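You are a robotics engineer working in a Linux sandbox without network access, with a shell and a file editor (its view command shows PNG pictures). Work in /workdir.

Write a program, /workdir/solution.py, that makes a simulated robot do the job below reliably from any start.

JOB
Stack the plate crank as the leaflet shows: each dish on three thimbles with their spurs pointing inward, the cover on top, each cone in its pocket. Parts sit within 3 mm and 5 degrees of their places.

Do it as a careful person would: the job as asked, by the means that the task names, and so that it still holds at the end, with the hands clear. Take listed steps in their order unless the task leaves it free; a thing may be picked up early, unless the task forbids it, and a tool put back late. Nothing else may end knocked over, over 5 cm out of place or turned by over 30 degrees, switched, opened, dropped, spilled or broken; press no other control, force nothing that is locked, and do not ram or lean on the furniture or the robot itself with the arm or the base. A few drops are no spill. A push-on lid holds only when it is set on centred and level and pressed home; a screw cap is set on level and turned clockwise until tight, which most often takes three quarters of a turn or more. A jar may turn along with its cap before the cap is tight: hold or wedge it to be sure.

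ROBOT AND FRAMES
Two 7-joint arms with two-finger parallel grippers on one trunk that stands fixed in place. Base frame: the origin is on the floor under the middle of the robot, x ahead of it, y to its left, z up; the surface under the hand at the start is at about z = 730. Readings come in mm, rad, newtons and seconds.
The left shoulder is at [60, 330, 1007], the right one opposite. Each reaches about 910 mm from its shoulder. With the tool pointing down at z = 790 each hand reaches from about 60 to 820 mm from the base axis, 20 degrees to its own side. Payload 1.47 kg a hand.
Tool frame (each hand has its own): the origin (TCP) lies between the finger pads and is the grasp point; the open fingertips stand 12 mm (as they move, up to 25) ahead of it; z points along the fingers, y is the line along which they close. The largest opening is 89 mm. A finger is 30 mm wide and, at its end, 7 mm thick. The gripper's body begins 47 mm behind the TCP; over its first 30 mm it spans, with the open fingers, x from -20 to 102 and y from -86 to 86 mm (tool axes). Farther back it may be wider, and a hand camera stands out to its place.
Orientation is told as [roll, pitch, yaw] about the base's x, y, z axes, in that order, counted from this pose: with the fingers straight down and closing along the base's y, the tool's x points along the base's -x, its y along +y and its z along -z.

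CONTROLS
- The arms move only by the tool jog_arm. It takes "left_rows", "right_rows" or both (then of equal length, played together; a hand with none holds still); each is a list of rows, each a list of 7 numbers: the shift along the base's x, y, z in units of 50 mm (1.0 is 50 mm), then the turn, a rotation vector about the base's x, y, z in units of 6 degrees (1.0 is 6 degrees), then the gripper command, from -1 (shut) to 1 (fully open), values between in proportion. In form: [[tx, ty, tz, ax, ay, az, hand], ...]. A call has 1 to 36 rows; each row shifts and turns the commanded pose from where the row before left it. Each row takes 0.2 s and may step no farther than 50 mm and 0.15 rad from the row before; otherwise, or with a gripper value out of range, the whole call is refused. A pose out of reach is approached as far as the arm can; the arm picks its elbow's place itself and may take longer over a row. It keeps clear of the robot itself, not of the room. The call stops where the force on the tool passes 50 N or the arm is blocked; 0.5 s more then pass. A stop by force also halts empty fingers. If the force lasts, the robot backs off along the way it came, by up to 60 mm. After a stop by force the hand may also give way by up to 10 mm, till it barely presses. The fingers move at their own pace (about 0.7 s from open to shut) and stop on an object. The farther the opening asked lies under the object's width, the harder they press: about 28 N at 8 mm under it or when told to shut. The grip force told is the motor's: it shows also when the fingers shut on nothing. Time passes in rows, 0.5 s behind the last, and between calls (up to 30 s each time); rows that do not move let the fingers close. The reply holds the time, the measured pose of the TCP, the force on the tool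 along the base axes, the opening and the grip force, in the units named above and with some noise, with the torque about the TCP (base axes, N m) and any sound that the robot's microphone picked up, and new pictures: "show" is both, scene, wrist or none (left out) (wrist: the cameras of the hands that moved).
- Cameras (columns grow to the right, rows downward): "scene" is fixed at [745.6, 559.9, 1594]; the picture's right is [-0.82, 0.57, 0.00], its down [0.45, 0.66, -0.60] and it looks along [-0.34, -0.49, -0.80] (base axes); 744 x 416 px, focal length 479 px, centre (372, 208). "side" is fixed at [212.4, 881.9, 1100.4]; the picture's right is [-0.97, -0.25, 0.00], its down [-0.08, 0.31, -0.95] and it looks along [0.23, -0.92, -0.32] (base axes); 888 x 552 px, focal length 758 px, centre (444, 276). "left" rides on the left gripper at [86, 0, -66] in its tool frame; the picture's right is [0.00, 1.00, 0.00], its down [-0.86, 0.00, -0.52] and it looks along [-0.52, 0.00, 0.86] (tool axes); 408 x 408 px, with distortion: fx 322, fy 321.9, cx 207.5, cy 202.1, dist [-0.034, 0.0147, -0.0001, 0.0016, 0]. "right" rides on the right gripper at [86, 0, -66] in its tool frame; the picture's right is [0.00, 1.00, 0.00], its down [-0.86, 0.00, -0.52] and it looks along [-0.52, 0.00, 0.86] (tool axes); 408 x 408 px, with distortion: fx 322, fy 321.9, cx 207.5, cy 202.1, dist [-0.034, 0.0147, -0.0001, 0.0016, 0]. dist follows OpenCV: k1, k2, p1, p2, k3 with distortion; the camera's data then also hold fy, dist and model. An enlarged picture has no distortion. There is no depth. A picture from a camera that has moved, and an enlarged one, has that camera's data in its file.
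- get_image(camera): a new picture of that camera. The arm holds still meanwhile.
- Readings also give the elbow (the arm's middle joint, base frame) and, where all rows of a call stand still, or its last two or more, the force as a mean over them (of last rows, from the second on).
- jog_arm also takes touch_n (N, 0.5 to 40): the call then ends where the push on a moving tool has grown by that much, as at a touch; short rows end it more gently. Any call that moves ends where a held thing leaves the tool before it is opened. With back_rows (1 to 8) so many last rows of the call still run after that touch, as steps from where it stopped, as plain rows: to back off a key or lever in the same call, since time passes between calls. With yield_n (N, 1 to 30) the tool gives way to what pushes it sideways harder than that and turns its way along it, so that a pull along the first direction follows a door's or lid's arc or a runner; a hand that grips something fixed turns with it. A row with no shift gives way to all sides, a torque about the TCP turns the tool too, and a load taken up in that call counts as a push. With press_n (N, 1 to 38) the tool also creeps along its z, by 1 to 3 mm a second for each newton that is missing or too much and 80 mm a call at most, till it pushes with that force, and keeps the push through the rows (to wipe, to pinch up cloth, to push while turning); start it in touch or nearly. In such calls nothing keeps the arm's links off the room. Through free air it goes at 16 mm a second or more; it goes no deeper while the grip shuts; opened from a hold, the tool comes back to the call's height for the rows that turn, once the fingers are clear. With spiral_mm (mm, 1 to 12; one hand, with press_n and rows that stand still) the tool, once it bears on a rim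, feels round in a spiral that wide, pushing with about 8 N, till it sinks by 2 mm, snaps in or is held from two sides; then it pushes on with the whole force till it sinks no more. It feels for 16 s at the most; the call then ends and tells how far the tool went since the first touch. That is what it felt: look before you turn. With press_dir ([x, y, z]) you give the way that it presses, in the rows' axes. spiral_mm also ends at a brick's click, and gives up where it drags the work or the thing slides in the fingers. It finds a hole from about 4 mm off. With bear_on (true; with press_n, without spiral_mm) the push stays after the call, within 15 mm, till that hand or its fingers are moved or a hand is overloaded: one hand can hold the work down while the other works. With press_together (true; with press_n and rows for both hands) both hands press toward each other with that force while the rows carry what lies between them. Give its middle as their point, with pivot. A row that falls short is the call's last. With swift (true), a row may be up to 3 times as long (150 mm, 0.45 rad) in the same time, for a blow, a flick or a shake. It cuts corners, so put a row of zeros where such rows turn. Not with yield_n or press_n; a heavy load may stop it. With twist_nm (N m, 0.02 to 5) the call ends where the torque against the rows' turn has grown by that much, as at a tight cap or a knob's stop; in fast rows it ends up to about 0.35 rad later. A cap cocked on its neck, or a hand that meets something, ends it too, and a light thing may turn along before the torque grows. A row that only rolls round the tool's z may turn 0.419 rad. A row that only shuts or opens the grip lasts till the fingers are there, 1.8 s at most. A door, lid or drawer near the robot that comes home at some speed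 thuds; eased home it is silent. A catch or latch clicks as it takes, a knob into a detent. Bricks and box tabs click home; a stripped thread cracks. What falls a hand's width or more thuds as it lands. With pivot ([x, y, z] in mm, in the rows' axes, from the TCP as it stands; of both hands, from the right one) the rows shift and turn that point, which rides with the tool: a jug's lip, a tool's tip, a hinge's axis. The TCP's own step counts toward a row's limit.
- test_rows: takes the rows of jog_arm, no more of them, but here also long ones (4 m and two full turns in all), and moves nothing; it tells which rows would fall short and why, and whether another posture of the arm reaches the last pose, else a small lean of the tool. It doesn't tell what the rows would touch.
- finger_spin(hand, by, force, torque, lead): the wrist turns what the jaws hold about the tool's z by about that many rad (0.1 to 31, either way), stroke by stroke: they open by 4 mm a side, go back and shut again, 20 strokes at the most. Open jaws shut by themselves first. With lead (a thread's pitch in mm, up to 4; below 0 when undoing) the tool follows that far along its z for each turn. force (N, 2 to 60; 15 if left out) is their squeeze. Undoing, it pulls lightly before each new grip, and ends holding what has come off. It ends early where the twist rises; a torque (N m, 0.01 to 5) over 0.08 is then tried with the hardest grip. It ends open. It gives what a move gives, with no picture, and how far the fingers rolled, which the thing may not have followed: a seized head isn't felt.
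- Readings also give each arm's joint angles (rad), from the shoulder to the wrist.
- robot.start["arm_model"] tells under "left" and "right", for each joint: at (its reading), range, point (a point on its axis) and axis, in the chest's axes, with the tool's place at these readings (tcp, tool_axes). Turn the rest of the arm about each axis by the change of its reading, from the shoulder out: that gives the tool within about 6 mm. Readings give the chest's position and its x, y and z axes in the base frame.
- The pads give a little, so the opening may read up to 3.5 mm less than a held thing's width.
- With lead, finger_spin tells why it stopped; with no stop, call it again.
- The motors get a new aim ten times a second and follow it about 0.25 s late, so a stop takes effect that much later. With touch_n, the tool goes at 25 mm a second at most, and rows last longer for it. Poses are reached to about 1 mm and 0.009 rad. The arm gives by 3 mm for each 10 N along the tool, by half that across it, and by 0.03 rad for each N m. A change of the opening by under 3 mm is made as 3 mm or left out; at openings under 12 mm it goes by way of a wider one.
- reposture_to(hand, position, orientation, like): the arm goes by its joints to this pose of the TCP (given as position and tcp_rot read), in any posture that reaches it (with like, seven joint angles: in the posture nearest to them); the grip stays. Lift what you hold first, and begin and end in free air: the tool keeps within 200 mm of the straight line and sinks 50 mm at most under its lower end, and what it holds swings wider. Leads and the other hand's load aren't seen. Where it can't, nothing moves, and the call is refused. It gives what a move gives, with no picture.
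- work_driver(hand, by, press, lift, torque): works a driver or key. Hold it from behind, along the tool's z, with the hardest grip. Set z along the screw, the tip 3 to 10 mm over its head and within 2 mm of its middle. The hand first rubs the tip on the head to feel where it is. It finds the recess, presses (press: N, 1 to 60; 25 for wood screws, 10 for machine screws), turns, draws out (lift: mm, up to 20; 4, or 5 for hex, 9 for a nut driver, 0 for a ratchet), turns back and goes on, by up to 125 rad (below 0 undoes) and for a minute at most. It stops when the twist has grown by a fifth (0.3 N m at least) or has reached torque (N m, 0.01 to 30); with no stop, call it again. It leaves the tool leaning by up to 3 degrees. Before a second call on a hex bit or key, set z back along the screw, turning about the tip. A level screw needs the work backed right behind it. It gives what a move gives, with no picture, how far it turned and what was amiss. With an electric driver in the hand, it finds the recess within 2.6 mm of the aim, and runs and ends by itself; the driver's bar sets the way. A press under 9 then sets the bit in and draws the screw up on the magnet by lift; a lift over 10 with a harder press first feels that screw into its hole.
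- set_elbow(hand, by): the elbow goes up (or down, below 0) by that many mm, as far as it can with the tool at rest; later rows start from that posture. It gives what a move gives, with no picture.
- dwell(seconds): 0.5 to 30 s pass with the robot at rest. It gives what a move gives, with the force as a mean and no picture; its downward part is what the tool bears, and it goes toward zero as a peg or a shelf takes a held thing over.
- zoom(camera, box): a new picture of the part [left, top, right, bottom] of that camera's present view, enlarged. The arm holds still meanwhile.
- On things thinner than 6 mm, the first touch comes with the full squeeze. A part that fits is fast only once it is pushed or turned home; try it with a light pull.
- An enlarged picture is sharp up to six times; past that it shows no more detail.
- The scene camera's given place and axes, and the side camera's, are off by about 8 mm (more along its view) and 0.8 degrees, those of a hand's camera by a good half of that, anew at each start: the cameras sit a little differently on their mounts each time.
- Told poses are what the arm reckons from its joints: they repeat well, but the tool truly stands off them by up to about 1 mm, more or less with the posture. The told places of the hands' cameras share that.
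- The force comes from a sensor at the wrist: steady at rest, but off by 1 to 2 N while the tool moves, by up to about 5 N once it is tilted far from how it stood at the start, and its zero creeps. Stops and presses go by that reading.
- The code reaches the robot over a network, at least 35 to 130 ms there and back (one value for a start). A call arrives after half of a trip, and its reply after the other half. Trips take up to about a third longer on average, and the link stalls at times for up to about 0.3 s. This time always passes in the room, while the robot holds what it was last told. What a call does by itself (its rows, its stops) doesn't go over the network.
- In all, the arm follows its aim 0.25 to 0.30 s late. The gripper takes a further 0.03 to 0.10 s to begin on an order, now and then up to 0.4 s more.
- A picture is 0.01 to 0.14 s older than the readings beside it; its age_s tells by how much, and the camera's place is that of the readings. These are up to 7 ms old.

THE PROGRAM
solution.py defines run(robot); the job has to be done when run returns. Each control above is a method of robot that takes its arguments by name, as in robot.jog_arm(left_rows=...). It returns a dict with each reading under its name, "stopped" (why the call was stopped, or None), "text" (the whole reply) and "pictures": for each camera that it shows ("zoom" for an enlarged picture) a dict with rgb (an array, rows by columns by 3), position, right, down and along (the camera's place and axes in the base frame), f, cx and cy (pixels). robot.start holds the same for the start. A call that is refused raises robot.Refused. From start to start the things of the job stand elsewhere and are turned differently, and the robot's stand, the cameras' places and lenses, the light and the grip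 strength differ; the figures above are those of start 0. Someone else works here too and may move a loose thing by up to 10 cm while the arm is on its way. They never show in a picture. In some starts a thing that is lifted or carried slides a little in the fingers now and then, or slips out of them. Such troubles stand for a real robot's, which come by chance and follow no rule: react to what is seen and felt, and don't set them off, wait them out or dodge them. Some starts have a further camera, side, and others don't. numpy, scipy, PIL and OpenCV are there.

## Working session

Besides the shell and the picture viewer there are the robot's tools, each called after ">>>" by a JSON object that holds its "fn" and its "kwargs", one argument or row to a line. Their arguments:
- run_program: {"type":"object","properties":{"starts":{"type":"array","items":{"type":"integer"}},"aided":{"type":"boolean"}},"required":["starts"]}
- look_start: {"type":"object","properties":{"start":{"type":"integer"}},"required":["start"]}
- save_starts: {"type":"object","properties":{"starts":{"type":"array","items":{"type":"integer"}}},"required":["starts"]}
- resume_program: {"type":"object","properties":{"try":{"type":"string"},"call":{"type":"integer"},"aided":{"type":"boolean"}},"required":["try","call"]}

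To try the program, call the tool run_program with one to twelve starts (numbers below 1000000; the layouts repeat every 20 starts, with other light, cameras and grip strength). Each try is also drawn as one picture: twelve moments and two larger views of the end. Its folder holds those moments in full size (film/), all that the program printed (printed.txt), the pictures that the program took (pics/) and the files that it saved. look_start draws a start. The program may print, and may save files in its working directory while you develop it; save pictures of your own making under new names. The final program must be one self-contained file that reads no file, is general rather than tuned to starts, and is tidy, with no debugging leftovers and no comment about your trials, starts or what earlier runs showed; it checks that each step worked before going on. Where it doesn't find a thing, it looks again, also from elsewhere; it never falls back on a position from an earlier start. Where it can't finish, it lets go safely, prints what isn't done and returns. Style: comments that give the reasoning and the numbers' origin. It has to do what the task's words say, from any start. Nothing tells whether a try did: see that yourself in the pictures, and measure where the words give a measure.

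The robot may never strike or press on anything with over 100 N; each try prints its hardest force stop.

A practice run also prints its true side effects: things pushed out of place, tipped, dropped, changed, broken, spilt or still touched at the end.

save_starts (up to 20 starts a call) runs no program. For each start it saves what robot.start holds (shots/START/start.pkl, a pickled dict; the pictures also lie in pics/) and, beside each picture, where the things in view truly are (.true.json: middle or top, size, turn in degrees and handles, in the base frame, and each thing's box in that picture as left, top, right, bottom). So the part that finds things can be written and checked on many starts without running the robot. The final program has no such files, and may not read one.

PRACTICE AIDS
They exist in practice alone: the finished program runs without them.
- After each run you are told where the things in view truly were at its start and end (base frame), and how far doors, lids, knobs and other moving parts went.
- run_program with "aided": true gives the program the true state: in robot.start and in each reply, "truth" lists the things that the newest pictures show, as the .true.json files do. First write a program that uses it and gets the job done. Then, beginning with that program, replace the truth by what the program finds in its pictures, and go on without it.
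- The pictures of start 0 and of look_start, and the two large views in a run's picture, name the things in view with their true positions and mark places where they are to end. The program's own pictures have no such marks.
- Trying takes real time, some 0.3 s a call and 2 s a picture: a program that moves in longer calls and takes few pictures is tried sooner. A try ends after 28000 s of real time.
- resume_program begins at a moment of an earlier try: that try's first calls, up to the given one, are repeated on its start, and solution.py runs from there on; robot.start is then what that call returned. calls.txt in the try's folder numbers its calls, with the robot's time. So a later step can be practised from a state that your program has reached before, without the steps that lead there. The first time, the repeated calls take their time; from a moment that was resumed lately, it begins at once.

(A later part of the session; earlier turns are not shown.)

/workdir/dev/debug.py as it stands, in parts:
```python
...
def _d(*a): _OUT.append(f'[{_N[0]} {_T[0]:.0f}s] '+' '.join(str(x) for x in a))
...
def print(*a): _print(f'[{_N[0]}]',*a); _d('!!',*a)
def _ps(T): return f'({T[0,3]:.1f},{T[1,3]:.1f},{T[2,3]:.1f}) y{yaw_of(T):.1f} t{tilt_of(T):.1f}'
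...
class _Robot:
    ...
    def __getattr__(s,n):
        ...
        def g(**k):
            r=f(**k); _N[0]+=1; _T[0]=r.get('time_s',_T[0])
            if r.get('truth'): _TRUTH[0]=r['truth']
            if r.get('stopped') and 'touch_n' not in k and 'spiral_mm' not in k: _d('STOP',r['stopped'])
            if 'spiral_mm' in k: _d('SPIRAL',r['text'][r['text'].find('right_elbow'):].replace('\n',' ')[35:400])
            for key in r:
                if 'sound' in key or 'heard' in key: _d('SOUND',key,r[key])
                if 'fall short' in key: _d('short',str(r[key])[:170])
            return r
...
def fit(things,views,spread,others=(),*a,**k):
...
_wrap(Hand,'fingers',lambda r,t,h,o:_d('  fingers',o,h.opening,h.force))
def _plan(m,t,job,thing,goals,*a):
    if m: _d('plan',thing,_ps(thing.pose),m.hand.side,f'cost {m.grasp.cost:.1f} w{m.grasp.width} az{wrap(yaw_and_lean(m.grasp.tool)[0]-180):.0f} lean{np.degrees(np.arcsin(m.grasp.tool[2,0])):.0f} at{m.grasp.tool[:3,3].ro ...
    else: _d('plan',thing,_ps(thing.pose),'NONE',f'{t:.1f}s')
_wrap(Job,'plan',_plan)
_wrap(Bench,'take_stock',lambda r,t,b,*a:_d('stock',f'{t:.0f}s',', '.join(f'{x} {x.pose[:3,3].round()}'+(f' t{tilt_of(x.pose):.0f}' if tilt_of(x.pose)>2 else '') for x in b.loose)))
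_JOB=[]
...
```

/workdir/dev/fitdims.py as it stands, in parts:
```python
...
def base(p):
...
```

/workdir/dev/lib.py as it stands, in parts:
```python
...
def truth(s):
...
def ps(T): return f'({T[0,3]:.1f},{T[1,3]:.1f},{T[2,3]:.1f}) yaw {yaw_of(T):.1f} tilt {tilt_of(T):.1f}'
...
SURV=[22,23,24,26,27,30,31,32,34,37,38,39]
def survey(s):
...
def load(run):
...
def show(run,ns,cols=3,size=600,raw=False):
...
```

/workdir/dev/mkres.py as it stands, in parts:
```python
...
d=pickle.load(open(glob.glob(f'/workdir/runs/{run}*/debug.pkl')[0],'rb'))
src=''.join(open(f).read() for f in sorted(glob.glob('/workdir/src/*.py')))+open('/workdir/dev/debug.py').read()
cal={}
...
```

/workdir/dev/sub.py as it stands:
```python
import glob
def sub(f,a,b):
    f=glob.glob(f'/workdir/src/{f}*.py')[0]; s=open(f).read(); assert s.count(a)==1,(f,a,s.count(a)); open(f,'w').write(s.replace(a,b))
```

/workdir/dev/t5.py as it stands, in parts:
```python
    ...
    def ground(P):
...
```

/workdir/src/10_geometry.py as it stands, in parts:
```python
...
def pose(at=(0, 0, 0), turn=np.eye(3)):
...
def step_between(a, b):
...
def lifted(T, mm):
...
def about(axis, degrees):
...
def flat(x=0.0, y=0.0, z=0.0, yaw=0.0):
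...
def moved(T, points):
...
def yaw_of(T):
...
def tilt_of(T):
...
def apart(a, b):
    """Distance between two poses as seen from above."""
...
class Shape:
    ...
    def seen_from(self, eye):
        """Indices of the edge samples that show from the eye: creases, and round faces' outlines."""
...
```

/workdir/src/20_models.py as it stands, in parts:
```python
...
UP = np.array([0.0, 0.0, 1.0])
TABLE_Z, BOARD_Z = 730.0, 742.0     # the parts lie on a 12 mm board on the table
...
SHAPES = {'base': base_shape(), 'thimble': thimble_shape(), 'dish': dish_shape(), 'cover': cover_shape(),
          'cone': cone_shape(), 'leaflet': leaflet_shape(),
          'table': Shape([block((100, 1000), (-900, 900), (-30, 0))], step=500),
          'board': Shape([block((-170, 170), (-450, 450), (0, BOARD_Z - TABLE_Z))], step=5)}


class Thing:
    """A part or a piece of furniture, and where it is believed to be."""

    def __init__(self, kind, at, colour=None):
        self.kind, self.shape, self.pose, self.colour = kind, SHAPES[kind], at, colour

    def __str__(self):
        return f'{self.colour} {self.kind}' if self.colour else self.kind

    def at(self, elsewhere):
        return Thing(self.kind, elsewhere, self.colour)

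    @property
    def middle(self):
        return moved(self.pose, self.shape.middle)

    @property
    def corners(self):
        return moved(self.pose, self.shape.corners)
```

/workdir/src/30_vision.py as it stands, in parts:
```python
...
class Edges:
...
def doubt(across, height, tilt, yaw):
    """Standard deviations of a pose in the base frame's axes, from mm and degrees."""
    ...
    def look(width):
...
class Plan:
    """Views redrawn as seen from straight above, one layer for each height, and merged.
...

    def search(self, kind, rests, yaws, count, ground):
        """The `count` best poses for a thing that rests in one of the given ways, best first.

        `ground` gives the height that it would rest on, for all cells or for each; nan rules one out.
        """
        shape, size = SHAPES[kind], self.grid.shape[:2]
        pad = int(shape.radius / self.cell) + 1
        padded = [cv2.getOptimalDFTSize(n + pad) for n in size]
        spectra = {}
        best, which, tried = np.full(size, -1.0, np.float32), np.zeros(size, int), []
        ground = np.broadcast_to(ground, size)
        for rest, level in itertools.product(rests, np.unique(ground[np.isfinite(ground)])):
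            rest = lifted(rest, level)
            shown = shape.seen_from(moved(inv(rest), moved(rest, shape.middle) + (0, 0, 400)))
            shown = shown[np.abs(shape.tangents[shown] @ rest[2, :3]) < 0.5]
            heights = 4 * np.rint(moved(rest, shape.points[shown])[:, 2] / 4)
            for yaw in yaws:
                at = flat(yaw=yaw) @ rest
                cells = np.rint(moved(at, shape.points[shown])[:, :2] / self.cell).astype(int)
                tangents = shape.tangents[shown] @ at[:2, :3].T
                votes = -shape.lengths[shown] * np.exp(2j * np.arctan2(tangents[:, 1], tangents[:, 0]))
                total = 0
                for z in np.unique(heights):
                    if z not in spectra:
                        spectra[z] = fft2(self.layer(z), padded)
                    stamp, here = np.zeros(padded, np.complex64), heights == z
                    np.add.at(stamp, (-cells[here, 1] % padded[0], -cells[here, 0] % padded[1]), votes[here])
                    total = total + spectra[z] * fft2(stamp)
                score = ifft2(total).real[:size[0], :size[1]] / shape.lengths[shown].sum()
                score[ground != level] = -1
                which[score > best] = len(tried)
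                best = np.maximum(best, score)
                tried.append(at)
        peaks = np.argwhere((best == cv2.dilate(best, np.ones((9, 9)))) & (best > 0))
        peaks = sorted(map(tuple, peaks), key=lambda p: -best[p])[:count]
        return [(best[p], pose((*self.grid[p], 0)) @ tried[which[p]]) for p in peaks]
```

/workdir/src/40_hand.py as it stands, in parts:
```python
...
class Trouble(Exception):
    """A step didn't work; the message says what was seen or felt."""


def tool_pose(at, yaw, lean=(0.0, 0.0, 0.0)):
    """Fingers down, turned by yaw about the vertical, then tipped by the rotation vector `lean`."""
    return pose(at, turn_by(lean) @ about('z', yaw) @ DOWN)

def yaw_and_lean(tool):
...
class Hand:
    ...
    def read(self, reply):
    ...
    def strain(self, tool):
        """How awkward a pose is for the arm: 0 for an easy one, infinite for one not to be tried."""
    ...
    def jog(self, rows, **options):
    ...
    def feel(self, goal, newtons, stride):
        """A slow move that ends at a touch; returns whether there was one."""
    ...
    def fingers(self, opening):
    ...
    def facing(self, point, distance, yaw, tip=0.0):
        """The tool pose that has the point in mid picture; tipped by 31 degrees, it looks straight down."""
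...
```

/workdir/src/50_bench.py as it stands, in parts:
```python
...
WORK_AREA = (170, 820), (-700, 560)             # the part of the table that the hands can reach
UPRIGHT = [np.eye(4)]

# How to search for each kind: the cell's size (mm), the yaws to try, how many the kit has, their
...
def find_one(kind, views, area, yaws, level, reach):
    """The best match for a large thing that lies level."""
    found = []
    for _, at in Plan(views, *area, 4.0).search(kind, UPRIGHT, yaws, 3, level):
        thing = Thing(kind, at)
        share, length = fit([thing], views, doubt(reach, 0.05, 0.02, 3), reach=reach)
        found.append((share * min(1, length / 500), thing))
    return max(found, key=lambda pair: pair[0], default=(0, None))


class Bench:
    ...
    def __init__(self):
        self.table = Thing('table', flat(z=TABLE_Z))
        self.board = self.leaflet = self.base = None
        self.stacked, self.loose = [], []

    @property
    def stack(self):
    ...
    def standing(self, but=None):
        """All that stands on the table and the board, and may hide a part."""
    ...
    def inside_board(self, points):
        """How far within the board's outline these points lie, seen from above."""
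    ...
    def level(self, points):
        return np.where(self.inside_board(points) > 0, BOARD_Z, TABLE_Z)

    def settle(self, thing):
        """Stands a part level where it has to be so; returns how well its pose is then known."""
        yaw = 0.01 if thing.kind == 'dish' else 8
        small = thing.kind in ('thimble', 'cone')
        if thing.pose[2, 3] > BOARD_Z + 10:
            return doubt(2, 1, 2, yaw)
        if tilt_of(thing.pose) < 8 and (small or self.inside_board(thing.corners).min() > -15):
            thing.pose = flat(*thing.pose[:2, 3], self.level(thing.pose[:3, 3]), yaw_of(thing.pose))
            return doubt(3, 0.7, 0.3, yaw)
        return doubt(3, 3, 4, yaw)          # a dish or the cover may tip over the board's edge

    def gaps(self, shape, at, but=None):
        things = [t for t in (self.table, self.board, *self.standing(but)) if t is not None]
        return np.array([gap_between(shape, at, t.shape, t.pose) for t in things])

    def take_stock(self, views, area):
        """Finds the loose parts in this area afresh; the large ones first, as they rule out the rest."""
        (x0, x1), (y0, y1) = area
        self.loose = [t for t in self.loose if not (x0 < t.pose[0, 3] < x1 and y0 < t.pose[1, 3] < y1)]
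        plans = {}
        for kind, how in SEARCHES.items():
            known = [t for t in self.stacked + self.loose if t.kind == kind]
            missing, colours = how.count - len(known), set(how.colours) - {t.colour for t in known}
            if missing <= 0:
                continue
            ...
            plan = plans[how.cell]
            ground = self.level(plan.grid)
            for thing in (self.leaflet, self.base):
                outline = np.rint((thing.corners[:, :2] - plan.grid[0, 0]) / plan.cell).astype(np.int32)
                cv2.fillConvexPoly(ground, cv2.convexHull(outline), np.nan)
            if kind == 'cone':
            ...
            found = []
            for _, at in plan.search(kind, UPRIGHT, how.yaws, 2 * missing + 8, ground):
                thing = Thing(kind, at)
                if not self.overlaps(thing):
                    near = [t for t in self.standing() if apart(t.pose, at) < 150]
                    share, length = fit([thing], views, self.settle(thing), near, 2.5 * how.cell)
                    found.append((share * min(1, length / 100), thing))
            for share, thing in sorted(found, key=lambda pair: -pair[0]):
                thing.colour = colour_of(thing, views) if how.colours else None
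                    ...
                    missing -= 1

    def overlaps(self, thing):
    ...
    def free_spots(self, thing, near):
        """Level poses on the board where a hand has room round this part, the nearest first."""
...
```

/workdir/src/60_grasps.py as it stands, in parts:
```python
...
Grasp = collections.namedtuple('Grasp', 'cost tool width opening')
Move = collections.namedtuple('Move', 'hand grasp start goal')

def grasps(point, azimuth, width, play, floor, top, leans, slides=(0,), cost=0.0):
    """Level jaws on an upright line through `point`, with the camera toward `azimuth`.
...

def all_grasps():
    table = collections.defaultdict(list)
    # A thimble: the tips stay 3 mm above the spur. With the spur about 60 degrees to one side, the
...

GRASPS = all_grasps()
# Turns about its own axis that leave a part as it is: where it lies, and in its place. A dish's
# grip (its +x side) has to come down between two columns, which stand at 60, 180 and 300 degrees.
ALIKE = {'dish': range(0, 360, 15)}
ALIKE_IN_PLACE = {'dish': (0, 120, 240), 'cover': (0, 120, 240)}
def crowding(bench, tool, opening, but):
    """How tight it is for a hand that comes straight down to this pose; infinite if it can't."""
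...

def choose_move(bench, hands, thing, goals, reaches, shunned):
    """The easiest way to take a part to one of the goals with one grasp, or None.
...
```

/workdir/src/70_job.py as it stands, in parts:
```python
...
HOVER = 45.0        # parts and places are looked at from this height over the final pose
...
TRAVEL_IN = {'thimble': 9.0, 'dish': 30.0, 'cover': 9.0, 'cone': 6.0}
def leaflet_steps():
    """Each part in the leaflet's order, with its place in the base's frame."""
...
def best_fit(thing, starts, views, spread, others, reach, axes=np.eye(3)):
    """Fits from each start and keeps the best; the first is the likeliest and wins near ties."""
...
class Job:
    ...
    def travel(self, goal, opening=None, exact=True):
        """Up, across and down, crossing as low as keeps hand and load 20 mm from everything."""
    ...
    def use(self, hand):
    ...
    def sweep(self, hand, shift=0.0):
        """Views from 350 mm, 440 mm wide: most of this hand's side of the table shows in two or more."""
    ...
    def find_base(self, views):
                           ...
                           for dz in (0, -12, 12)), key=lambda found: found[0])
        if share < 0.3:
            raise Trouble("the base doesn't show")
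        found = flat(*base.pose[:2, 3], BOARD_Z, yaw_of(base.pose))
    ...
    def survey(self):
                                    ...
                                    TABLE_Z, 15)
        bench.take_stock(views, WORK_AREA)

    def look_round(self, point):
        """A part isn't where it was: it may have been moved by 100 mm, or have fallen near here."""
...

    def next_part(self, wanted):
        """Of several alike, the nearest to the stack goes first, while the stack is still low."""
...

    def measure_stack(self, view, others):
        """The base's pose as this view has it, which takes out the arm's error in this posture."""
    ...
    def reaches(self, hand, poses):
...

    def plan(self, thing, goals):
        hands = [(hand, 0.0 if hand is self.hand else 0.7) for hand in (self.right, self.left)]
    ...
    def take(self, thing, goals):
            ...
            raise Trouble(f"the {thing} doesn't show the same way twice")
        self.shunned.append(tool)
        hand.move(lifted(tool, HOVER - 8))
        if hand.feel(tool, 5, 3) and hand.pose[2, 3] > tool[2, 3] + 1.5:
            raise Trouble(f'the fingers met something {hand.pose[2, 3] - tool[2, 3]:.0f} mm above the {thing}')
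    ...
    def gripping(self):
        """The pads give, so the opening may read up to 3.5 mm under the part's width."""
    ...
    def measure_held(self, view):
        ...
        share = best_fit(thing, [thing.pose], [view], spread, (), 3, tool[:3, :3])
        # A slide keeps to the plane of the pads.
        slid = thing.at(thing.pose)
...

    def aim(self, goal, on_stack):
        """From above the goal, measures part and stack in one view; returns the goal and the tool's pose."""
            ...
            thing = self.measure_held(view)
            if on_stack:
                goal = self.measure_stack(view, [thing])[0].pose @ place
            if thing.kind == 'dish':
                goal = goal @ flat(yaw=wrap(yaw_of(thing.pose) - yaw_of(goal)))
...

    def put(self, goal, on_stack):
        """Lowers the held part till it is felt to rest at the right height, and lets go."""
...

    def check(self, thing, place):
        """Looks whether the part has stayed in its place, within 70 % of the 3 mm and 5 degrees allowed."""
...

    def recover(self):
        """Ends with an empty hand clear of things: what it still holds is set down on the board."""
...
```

View /workdir/start0/pics/000_scene.png

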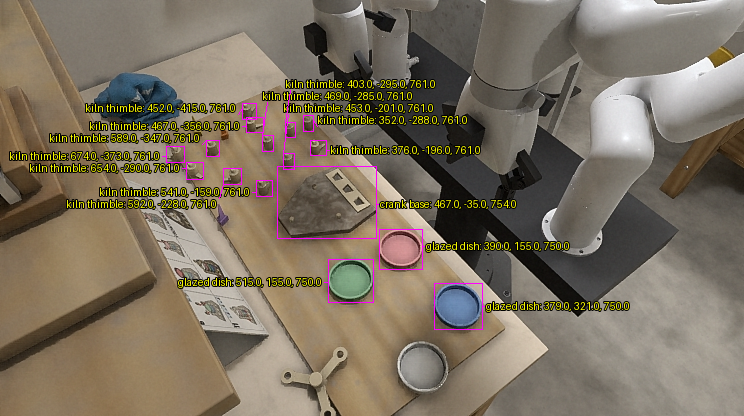

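```bash
cd /workdir && cp -r src /tmp/src_018 && cat > /tmp/ed.py <<'EOF'
exec(open('dev/sub.py').read())
sub('20',"(-450, 450)","(-440, 440)")
sub('20','''class Thing:
''','''def on_its_side(kind, azimuth):
    """A part that has fallen over toward this side of itself: its axis along +x, its middle over the origin."""
    down = about('z', azimuth)[:, 0]
    turn = np.array([UP, np.cross(UP, down), -down])
    return pose((-SHAPES[kind].middle[2], 0, (SHAPES[kind].corners @ down).max()), turn)


# The ways in which a part can rest on a flat top. A thimble rolls till its spur touches; a cone
# lies on any of the four sides of its foot.
UPRIGHT = np.eye(4)
RESTS = {'dish': [UPRIGHT], 'cover': [UPRIGHT],
         'thimble': [UPRIGHT] + [on_its_side('thimble', azimuth) for azimuth in (73.8, -73.8)],
         'cone': [UPRIGHT] + [on_its_side('cone', azimuth) for azimuth in (0, 180, 107.4, -107.4)]}


class Thing:
''')
sub('20','''        return moved(self.pose, self.shape.corners)
''','''        return moved(self.pose, self.shape.corners)

    @property
    def rest(self):
        """The way of resting that is nearest to its pose."""
        return max(RESTS[self.kind], key=lambda rest: rest[2, :3] @ self.pose[2, :3])

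    @property
    def spot(self):
        """Where it rests; level, unless it leans on something."""
        return self.pose @ inv(self.rest)
''')
# vision: one way of resting per search
sub('30','''    def search(self, kind, rests, yaws, count, ground):
        """The `count` best poses for a thing that rests in one of the given ways, best first.
''','''    def search(self, kind, rest, yaws, count, ground):
        """The `count` best poses for a thing that rests in the given way, best first.
''')
sub('30','''        for rest, level in itertools.product(rests, np.unique(ground[np.isfinite(ground)])):
            rest = lifted(rest, level)
            shown = shape.seen_from(moved(inv(rest), moved(rest, shape.middle) + (0, 0, 400)))
            shown = shown[np.abs(shape.tangents[shown] @ rest[2, :3]) < 0.5]
            heights = 4 * np.rint(moved(rest, shape.points[shown])[:, 2] / 4)
            for yaw in yaws:
                at = flat(yaw=yaw) @ rest
''','''        shown = shape.seen_from(moved(inv(rest), moved(rest, shape.middle) + (0, 0, 400)))
        shown = shown[np.abs(shape.tangents[shown] @ rest[2, :3]) < 0.5]
        for level in np.unique(ground[np.isfinite(ground)]):
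            heights = 4 * np.rint((moved(rest, shape.points[shown])[:, 2] + level) / 4)
            for yaw in yaws:
                at = flat(z=level, yaw=yaw) @ rest
''')
sub('40','''    """A step didn't work; the message says what was seen or felt."""
''','''    """A step didn't work; the message says what was seen or felt."""


class Stuck(Exception):
    """The job can't go on."""
''')
sub('50',"UPRIGHT = [np.eye(4)]\n","SMALL = ('thimble', 'cone')\n")
sub('50','''        self.stacked, self.loose = [], []
''','''        self.stacked, self.loose = [], []
        self.mirages = []               # parts that seemed to show from afar, but not from close by
''')
sub('50','''        return np.where(self.inside_board(points) > 0, BOARD_Z, TABLE_Z)
''','''        """No part is under 12 mm wide, so one whose middle is this near to the board stands on it."""
        return np.where(self.inside_board(points) > -5, BOARD_Z, TABLE_Z)
''')
s=open('src/50_bench.py').read()
a=s.index("    def settle(self, thing):"); b=s.index("    def gaps(self")
s=s[:a]+'''    def settle(self, thing):
        """Lays a part level where it has to be so; returns how well its pose is then known."""
        yaw = 0.01 if thing.kind == 'dish' else 8
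        spot, within = thing.spot, self.inside_board(thing.corners)
        if spot[2, 3] > BOARD_Z + 10:
            return doubt(2, 1, 2, yaw)
        overhangs = within.min() < -15 and within.max() > 0
        if tilt_of(spot) > 8 or overhangs and not (thing.kind in SMALL and thing.rest is UPRIGHT):
            return doubt(3, 3, 4, yaw)      # it may tip over the board's edge
        thing.pose = flat(*spot[:2, 3], self.level(spot[:3, 3]), yaw_of(spot)) @ thing.rest
        return doubt(3, 0.7, 0.3, yaw)

'''+s[b:]
open('src/50_bench.py','w').write(s)
sub('50','''    def take_stock(self, views, area):
''','''    def take_stock(self, views, area, fallen=True):
''')
sub('50','''            for _, at in plan.search(kind, UPRIGHT, how.yaws, 2 * missing + 8, ground):
                thing = Thing(kind, at)
                if not self.overlaps(thing):
                    near = [t for t in self.standing() if apart(t.pose, at) < 150]
                    share, length = fit([thing], views, self.settle(thing), near, 2.5 * how.cell)
                    found.append((share * min(1, length / 100), thing))
''','''            for rest in RESTS[kind] if fallen else [UPRIGHT]:
                for at in plan.search(kind, rest, how.yaws, 2 * missing + 8, ground):
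                    thing = Thing(kind, at)
                    if not self.overlaps(thing):
                        near = [t for t in self.standing() if apart(t.pose, at) < 150]
                        share, length = fit([thing], views, self.settle(thing), near, 2.5 * how.cell)
                        doubted = sum(t.rest is rest and norm(t.middle - thing.middle) < 12 for t in self.mirages)
                        found.append((share * min(1, length / 100) * 0.6 ** doubted, thing))
''')
sub('50',"for _, at in Plan(views","for at in Plan(views")
sub('30',"[(best[p], pose((*self.grid[p], 0)) @ tried[which[p]]) for p in peaks]","[pose((*self.grid[p], 0)) @ tried[which[p]] for p in peaks]")

# grasps
sub('60',"Move = collections.namedtuple('Move', 'hand grasp start goal')","Move = collections.namedtuple('Move', 'cost hand grasp start goal')")
sub('60',"def all_grasps():\n",'def placing_grasps():\n    """Grasps that hold a part in a well-known pose and leave it free to go into its place."""\n')
sub('60','''GRASPS = all_grasps()
''','''def makeshift_grasps():
    """Grasps that only serve to bring a part to a spot where a placing grasp gets at it."""
    table = collections.defaultdict(list)
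    # A cone whose foot is hemmed in: by its spire, one pad on a face and one on the far edge.
    for (point, azimuth), half_turn in itertools.product((((-1, 0), 90), ((1, -2), 31), ((1, 2), -31)), (0, 180)):
        table['cone'] += grasps(point, azimuth + half_turn, 9.5, 8, 19, 57, (0, -15, 15, -30, 30), cost=2.0)
    # A fallen part: across its axis, with the tips 2 mm above the ground and clear of the spur or
    # the foot. A hand that leans toward the part's top can stand it up by leaning the other way;
    # with the camera underneath it can lean 35 degrees at most. In a tight spot: end to end.
    ways = (0, 0), (180, 0), (0, -28), (0, -35), (180, 55), (180, 62)
    for kind, width, heights in (('thimble', 22, (28, 28, 21, 18, 13, 12)), ('cone', 9.5, (34, 34, 32, 31, 27, 25))):
        for rest in RESTS[kind][1:]:
            own = [grasp for (azimuth, lean), height in zip(ways, heights)
                   for grasp in grasps(moved(rest, (0, 0, height))[:2], azimuth, width, 7, 2, 40, [lean])]
            own += [grasp for azimuth in (-90, 90)
                    for grasp in grasps((0, 0), azimuth, 2 * SHAPES[kind].half[2], 6, 2, 40, [0], cost=2.0)]
            table[kind] += [grasp._replace(tool=inv(rest) @ grasp.tool) for grasp in own]
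    return table


PLACING, MAKESHIFT = placing_grasps(), makeshift_grasps()
''')
s=open('src/60_grasps.py').read()
a=s.index("def choose_move(")
s=s[:a]+'''def choose_move(bench, hands, thing, offered, goals, shunned, reaches):
    """The easiest way to take a part to one of the goals with one of the offered grasps, or None.

    `hands` and `goals` pair each with a cost of its own; `shunned` are tool poses that have failed.
    """
    starts = [thing.pose @ flat(yaw=yaw) for yaw in ALIKE.get(thing.kind, [0])]
    options = []
    for (cost, hand), grasp in itertools.product(hands, offered):
        # The jaws' line has to be about level at both ends, or one finger meets the ground first.
        takes, puts = ([(extra + hand.strain(at @ grasp.tool), at) for extra, at in end
                        if abs((at @ grasp.tool)[2, 1]) < 0.4] for end in ([(0, at) for at in starts], goals))
        options += [Move(cost + grasp.cost + a + b, hand, grasp, start, goal)
                    for (a, start), (b, goal) in itertools.product(takes, puts) if a + b < np.inf]
    options.sort(key=lambda move: move.cost)
    known, out_of_reach = {}, set()

    def tightness(move, at):
        key = id(at), id(move.grasp)
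        if (move.hand, *key) in out_of_reach:
            return np.inf
        if key not in known:
            tool = at @ move.grasp.tool
            repeats = sum(np.all(np.abs(step_between(tool, bad)) < doubt(12, 12, 10, 20)) for bad in shunned)
            known[key] = crowding(bench, tool, move.grasp.opening, thing) + 2 * repeats
        return known[key]

    for _ in range(12):
        # The room round the hand is slow to work out, so only for options that may still win.
        best, least = None, np.inf
        for move in options:
            cost = move.cost
            if cost >= least:
                break
            cost += tightness(move, move.start)
            if cost < least and cost + tightness(move, move.goal) < least:
                best, least = move, cost + tightness(move, move.goal)
        if best is None:
            return None
        take, put = best.start @ best.grasp.tool, best.goal @ best.grasp.tool
        way = [lifted(take, 100), take, lifted(take, 100), lifted(put, 60), put]
        if not reaches or reaches(best.hand, way):
            return best._replace(cost=least)
        end = best.goal if reaches(best.hand, way[:2]) else best.start
        out_of_reach.add((best.hand, id(end), id(best.grasp)))
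    return None
'''
open('src/60_grasps.py','w').write(s)

# job
sub('70',"        bench.take_stock(views, WORK_AREA)\n\n","        bench.take_stock(views, WORK_AREA, fallen=False)\n\n")
s=open('src/70_job.py').read()
a=s.index("    def next_part("); b=s.index("    def measure_stack(")
s=s[:a]+'''    def candidates(self, wanted):
        """The parts that would do. The nearest to the stack go first, while the stack is still low."""
        for shift in (0, 70, -70, None):
            parts = [t for t in self.bench.loose if (t.kind, t.colour) == (wanted.kind, wanted.colour)]
            if parts:
                return sorted(parts, key=lambda t: apart(t.pose, self.bench.base.pose))
            if shift is not None:
                self.bench.take_stock(self.sweep(self.right, shift) + self.sweep(self.left, shift), WORK_AREA)
        raise Stuck(f'no {wanted} can be found')

    def sight(self, thing):
        """Measures a loose part from close by. How it is turned may have been misjudged from afar."""
        views = [self.hand.look(thing.corners, 14)]
        spread = self.bench.settle(thing)
        starts = [thing.pose]
        if thing.kind in SMALL and thing.rest is UPRIGHT:
            starts += [thing.pose @ flat(yaw=yaw) for yaw in range(20, 360, 20)]
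        elif thing.kind in SMALL:
            starts += [thing.spot @ flat(yaw=yaw) @ rest for yaw in (0, 180) for rest in RESTS[thing.kind][1:]]
        if best_fit(thing, starts, views, spread, self.bench.standing(thing), 6) < 0.42:
            self.bench.loose.remove(thing)
            self.bench.mirages.append(thing.at(starts[0]))
            self.look_round(thing.middle)
            raise Trouble(f"the {thing} isn't where it was seen")

'''+s[b:]
a=s.index("    def plan(self"); b=s.index("        self.shunned.append(tool)")
s=s[:a]+'''    def plan(self, thing, goals, placing, check_reach=True):
        hands = [(0.0 if hand is self.hand else 0.7, hand) for hand in (self.right, self.left)]
        offered = PLACING[thing.kind] + ([] if placing else MAKESHIFT[thing.kind])
        return choose_move(self.bench, hands, thing, offered, goals, self.shunned, check_reach and self.reaches)

    def plan_stop(self, thing, goals):
        """A move that stands the part up in a free spot, or else lays it so that this can be done next."""
        between = (thing.pose[:3, 3] + self.bench.base.pose[:3, 3]) / 2
        self.bench.loose.remove(thing)
        try:
            spots = self.bench.free_spots(thing, between)[:40:8]
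            for rest, spot in itertools.product([UPRIGHT] + [thing.rest] * (thing.rest is not UPRIGHT), spots):
                turned = [spot @ flat(yaw=yaw) for yaw in range(0, 360, 30)]
                onward = goals if rest is UPRIGHT else [(0, at) for at in turned]
                moves = [(self.plan(thing.at(at @ rest), onward, rest is UPRIGHT, False), at @ rest) for at in turned]
                move = self.plan(thing, [(move.cost, stop) for move, stop in moves if move], False)
                if move:
                    return move
        finally:
            self.bench.loose.append(thing)
        return None

    def choose(self, parts, goals):
        """The first part that the hands can take, the move, and whether it ends in the part's place."""
        for thing in parts:
            move = thing.rest is UPRIGHT and self.plan(thing, goals, True)
            if move:
                return thing, move, True
            move = self.plan_stop(thing, goals)
            if move:
                return thing, move, False
        self.look_round(parts[0].middle)
        raise Trouble(f'the hands have no way to take the {parts[0]}')

    def take(self, parts, goals):
        """Picks one of the parts up; returns the pose to take it to, and whether that is its place."""
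        for _ in range(4):
            thing, move, direct = self.choose(parts, goals)
            self.use(move.hand)
            hand, grasp, thing.pose = move.hand, move.grasp, move.start
            above = lifted(thing.pose @ grasp.tool, HOVER)
            if thing.rest is not UPRIGHT:       # from a hand that leans far, the part would be out of view
                above = hand.facing(thing.middle, 170, yaw_and_lean(above)[0])
            self.travel(above, grasp.opening)
            self.sight(thing)
            tool = thing.pose @ grasp.tool
            if (np.all(np.abs(step_between(move.start, thing.pose)) < doubt(5, 5, 6, 10))
                    and crowding(self.bench, tool, grasp.opening, thing) < np.inf):
                break
        else:
            raise Trouble(f"the {thing} doesn't show the same way twice")
'''+s[b:]
s=s.replace('''        hand.move(lifted(tool, HOVER - 8))
        if hand.feel(tool, 5, 3) and hand.pose[2, 3] > tool[2, 3] + 1.5:''','''        if thing.rest is not UPRIGHT:
            self.travel(lifted(tool, HOVER))
        hand.move(lifted(tool, HOVER - 8))
        if hand.feel(tool, 5, 3) and hand.pose[2, 3] > tool[2, 3] + 2:''')
a=s.index("        # A slide keeps to the plane"); b=s.index("        if share < 0.3:\n            raise Trouble(f\"the {thing} doesn't show properly")
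s=s[:a]+'''        # A slide keeps to the plane of the pads. The farther it would be, the clearer it has to show.
        slid = thing.at(thing.pose)
        starts = [tool @ pose((x, 0, z + 15), about('y', angle)) @ pose((0, 0, -15)) @ self.held.pose
                  for x, z, angle in itertools.product((0, -6, 6), (0, 4, 8), (0, -12, 12))]
        gain = best_fit(slid, starts, [view], spread * (3, 1, 4, 1, 4, 2), (), 5, tool[:3, :3]) - share
        slide = step_between(thing.pose, slid.pose)
        if gain > 0.03 + 0.005 * norm(slide[:3]) + 0.01 * np.degrees(norm(slide[3:])):
            thing.pose = slid.pose
            share = best_fit(thing, [thing.pose], [view], spread, (), 2, tool[:3, :3])
'''+s[b:]
s=s.replace("def aim(self, goal, on_stack):","def aim(self, goal):").replace('''            if on_stack:
                goal = self.measure_stack(view, [thing])[0].pose @ place
''','''            goal = self.measure_stack(view, [thing])[0].pose @ place
''')
a=s.index("    def put(self"); b=s.index("    def check(self")
s=s[:a]+'''    def put(self, goal):
        """Lowers the held part till it is felt to rest at the right height, and lets go."""
        hand, kind = self.hand, self.held.kind
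        for _ in range(3):
            seat, tool = self.aim(goal)
            hand.move(lifted(tool, TRAVEL_IN[kind] + 6))
            # The others are pushed home lightly. A dish is held by one side and would tip on its spurs.
            touched = hand.feel(lifted(tool, 0.2 if kind == 'dish' else -2.5), 3, 1.5)
            if kind == 'cone' and 1.5 < hand.pose[2, 3] - tool[2, 3] < 8:       # caught on the pocket's rim
                hand.jog([[0.0] * 6 + [hand.command]] * 3, press_n=4, spiral_mm=2.5, press_dir=[0, 0, -1])
            if not self.gripping():
                raise Trouble(f'the {self.held} left the fingers')
            proud = touched * (hand.pose[2, 3] - tool[2, 3])
            if proud < 1.5:
                return self.let_go(seat)
            print(f'The {self.held} stopped {proud:.1f} mm above its seat; aiming again.')
        raise Trouble(f"the {self.held} won't go home")

    def set_down(self, stop):
        """Lowers the held part onto the board till it touches, and lets go."""
        tool = stop @ inv(self.held.pose)
        self.travel(lifted(tool, 22))
        self.hand.feel(lifted(tool, -6), 3, 2)
        if not self.gripping():
            raise Trouble(f'the {self.held} left the fingers')
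        self.let_go(stop)

    def let_go(self, at):
        thing, self.held = self.held.at(at), None
        self.bench.loose.append(thing)
        self.hand.fingers(self.width + 10)
        self.hand.move(lifted(self.hand.pose, HOVER))
        return thing

'''+s[b:]
a=s.index("    def recover(self")
s=s[:a]+'''    def empty_hand(self):
        """What the hand still holds is set down on the board; what it has lost is looked for."""
        hand, held = self.hand, self.held
        if held and self.gripping():
            def awkwardness(stop):
                tool = stop @ inv(held.pose)
                cost = hand.strain(tool) + apart(tool, hand.pose) / 200 + 3 * (tilt_of(stop) > 45)
                return cost if cost == np.inf else cost + min(20, crowding(self.bench, tool, self.width + 10, None))

            spots = self.bench.free_spots(held, hand.pose[:3, 3])[:30:5]
            self.set_down(min((spot @ flat(yaw=yaw) @ rest for spot in spots for yaw in range(0, 360, 30)
                               for rest in RESTS[held.kind]), key=awkwardness))
        elif held:
            self.held = None
            self.look_round(hand.pose[:3, 3])

    def do_step(self, wanted):
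        for _ in range(12):
            try:
                self.empty_hand()
                goals = [(0, self.bench.base.pose @ wanted.pose @ flat(yaw=yaw))
                         for yaw in ALIKE_IN_PLACE.get(wanted.kind, [0])]
                goal, direct = self.take(self.candidates(wanted), goals)
                if direct:
                    place = inv(self.bench.base.pose) @ goal
                    return self.check(self.put(goal), place)
                self.set_down(goal)
            except Trouble as trouble:
                print(f'Trying again: {trouble}.')
        raise Stuck(f"the {wanted} didn't get into its place")


def run(robot):
    job = Job(robot)
    steps = list(leaflet_steps())
    try:
        job.survey()
        for step in steps:
            job.do_step(step)
        print('The crank is stacked.')
    except (Trouble, Stuck, robot.Refused) as reason:
        print(f'Stopping: {reason}. Not done:', ', '.join(map(str, steps[len(job.bench.stacked):])))
    for finish in (job.empty_hand, job.park):
        try:
            finish()
        except (Trouble, robot.Refused) as reason:
            print(f'While clearing the hands: {reason}.')
'''
open('src/70_job.py','w').write(s)
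EOF
python3 /tmp/ed.py && ./build.sh
python3 - <<'EOF'
import re
s=open('/workdir/dev/debug.py').read()
s=s.replace("def _plan(m,t,job,thing,goals,*a):\n","def _plan(m,t,job,thing,goals,placing,chk=True):\n    if not chk: return\n")
s=s.replace("f'cost {m.grasp.cost:.1f} w","f'cost {m.cost:.1f} to {_ps(m.goal)} L{np.degrees(norm(yaw_and_lean(m.start@m.grasp.tool)[1])):.0f}/{np.degrees(norm(yaw_and_lean(m.goal@m.grasp.tool)[1])):.0f} w")
s=s.replace("lambda r,t,b,*a:_d('stock'","lambda r,t,b,*a,**k:_d('stock'")
s=s.replace("if r.get('stopped') and 'touch_n' not in k and 'spiral_mm' not in k: _d('STOP',r['stopped'])","if r.get('stopped') and 'spiral_mm' not in k and ('touch_n' not in k or 'touch' not in r['stopped']): _d('STOP',r['stopped'],[(r[h+'_position'],r[h+'_opening']) for h in('left','right') if h+'_rows' in k])")
open('/workdir/dev/debug.py','w').write(s)
EOF
cat > dev/t7.py <<'EOF'
exec(open('/workdir/dev/lib.py').read())
class R:
    def test_rows(s,**k): return {}
Job.use=lambda s,h:setattr(s,'hand',h)
Job.look_round=lambda s,p:None
for s in [int(a) for a in sys.argv[1:]] or SURV:
    D=survey(s); V=D['all']; r=R(); r.start=pickle.load(open(f'shots/{s%20}/start.pkl','rb')); job=Job(r); b=job.bench; b.base=D['base']; t0=time.time()
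    q1,b.board=find_one('board', V, WORK_AREA, np.arange(-9, 9.1, 0.75), TABLE_Z, 8)
    q2,b.leaflet=find_one('leaflet', [D['right_leaf']], ((500, 1050), (-450, 350)), np.arange(-15, 15.1, 1.5),TABLE_Z, 15)
    b.take_stock(V,WORK_AREA,False); tr=[t for t in truth(s) if t.kind=='thimble']
    print(s,f'{q1:.2f} {q2:.2f}',list(collections.Counter(t.kind for t in b.loose).values()),'thimbles ok',sum(min(apart(t.pose,l.pose) for l in b.loose if l.kind=='thimble')<5 for t in tr),f'{time.time()-t0:.0f}s','edge',sorted(round(float(b.inside_board(t.pose[:3,3]))) for t in b.loose if t.kind in SMALL)[:4])
    pickle.dump([(t.kind,t.colour,t.pose) for t in [b.board]+b.standing()],open(f'/tmp/w{s}.pkl','wb'))
    line=''
    for w in leaflet_steps():
        parts=[t for t in b.loose if (t.kind,t.colour)==(w.kind,w.colour)]
        if not parts: line+=f' MISSING {w}'; continue
        t0=time.time(); goals=[(0,b.base.pose@w.pose@flat(yaw=y)) for y in ALIKE_IN_PLACE.get(w.kind,[0])]
        try:
            t,m,d=job.choose(job.candidates(w),goals); job.hand=m.hand
            ln=np.degrees(np.arcsin(m.grasp.tool[2,0])); line+=f' {w.kind[:2]}{m.hand.side[0].upper()}'+(f'{ln:.0f}' if abs(ln)>1 else '')+('' if d else f'*w{m.grasp.width}')+(f'({time.time()-t0:.0f}s)' if time.time()-t0>2 else '')
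        except Trouble: t=parts[0]; line+=f' FAIL {w} {ps(t.pose)}'
        b.loose.remove(t); b.stacked.append(t.at(goals[0][1]))
    print('   ',line,flush=True)
EOF
./build.sh; (python3 dev/t7.py 22 23 24 26 27 30 > /tmp/a.txt 2>&1 & python3 dev/t7.py 31 32 34 37 38 39 > /tmp/b.txt 2>&1; wait); cat /tmp/a.txt /tmp/b.txt
```

```text
1501 solution.py
1502 solution.py
22 0.73 0.69 [4, 1, 3, 12] thimbles ok 12 18s edge [-13, 4, 32, 42]
     thR thR thR diR thR thR thR diR thR thR thR diR thR thR thR diR coR coR-8 coR-22 coR*w9.5(26s)
23 0.73 0.72 [4, 1, 3, 12] thimbles ok 12 15s edge [13, 16, 30, 33]
     thR thR thR diR thR thR thR diR thR thR thR diR thR thR thR diL coL15 coR-8 coR-8 coR-8
24 0.70 0.64 [4, 1, 3, 12] thimbles ok 12 17s edge [-23, 25, 35, 38]
     thL15 thR thR diL thR thR thR diR thR thR thR diR thR thR thR diL coL coR-8 coR-8 coR8*w21(20s)
26 0.69 0.74 [4, 1, 3, 12] thimbles ok 12 15s edge [-11, 7, 12, 34]
     thR thR thR diR thR thR thR diR thR thR thR diR thR thR thR diL coL coR-8 coR-22 coR*w9.5(27s)
27 0.70 0.72 [4, 1, 3, 12] thimbles ok 12 15s edge [-31, 7, 7, 24]
     thL thL thR diR thR thR thR diR thR thR thR diR thR thR thR diL coL coR-8 coR-8 coR-8
30 0.71 0.75 [4, 1, 3, 12] thimbles ok 12 16s edge [12, 15, 35, 39]
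     thL thL thR diR thR thR thR diR thR thR thR diR thR thR thR diL coL coR-8 coR-8 coL-8(3s)
31 0.58 0.71 [4, 1, 3, 12] thimbles ok 12 20s edge [11, 14, 21, 21]
     thL thR thR diR thR thR thR diR thR thR thR diR thR thR thR diL coL coR-8 coR-8 coR*w21(21s)
32 0.68 0.74 [4, 1, 3, 12] thimbles ok 12 18s edge [-10, 6, 17, 32]
     thR thR thR diR thR thR thR diR thR thR thR diR thR thR thR diR coL coR-15 coR-22 coR-22
34 0.75 0.70 [4, 1, 3, 12] thimbles ok 12 17s edge [2, 5, 17, 37]
     thL thL thL diL thR thR thR diR thR thR thR diR thR thR thR diL coL coR-8 coR-8 coR-22
37 0.72 0.74 [4, 1, 3, 12] thimbles ok 12 16s edge [-9, 4, 6, 30]
     thR thR thR diL thR thR thR diR thR thR thR diR thR thR thR diL coL coR-8 coR-22 coR*w9.5(19s)
38 0.64 0.78 [4, 1, 3, 12] thimbles ok 12 16s edge [-31, 20, 20, 21]
     thL thL thR diL thL thL15 thR diL thR thR thR diR thR thR thR diL coL coR-8 coR*w21(26s) coR*w21(21s)
39 0.74 0.71 [4, 1, 3, 12] thimbles ok 12 14s edge [-36, 34, 34, 43]
     thL thR thR diR thR thR thR diR thR thR thR diR thR thR thR diR coR coR-8 coR-22 coR-22
```

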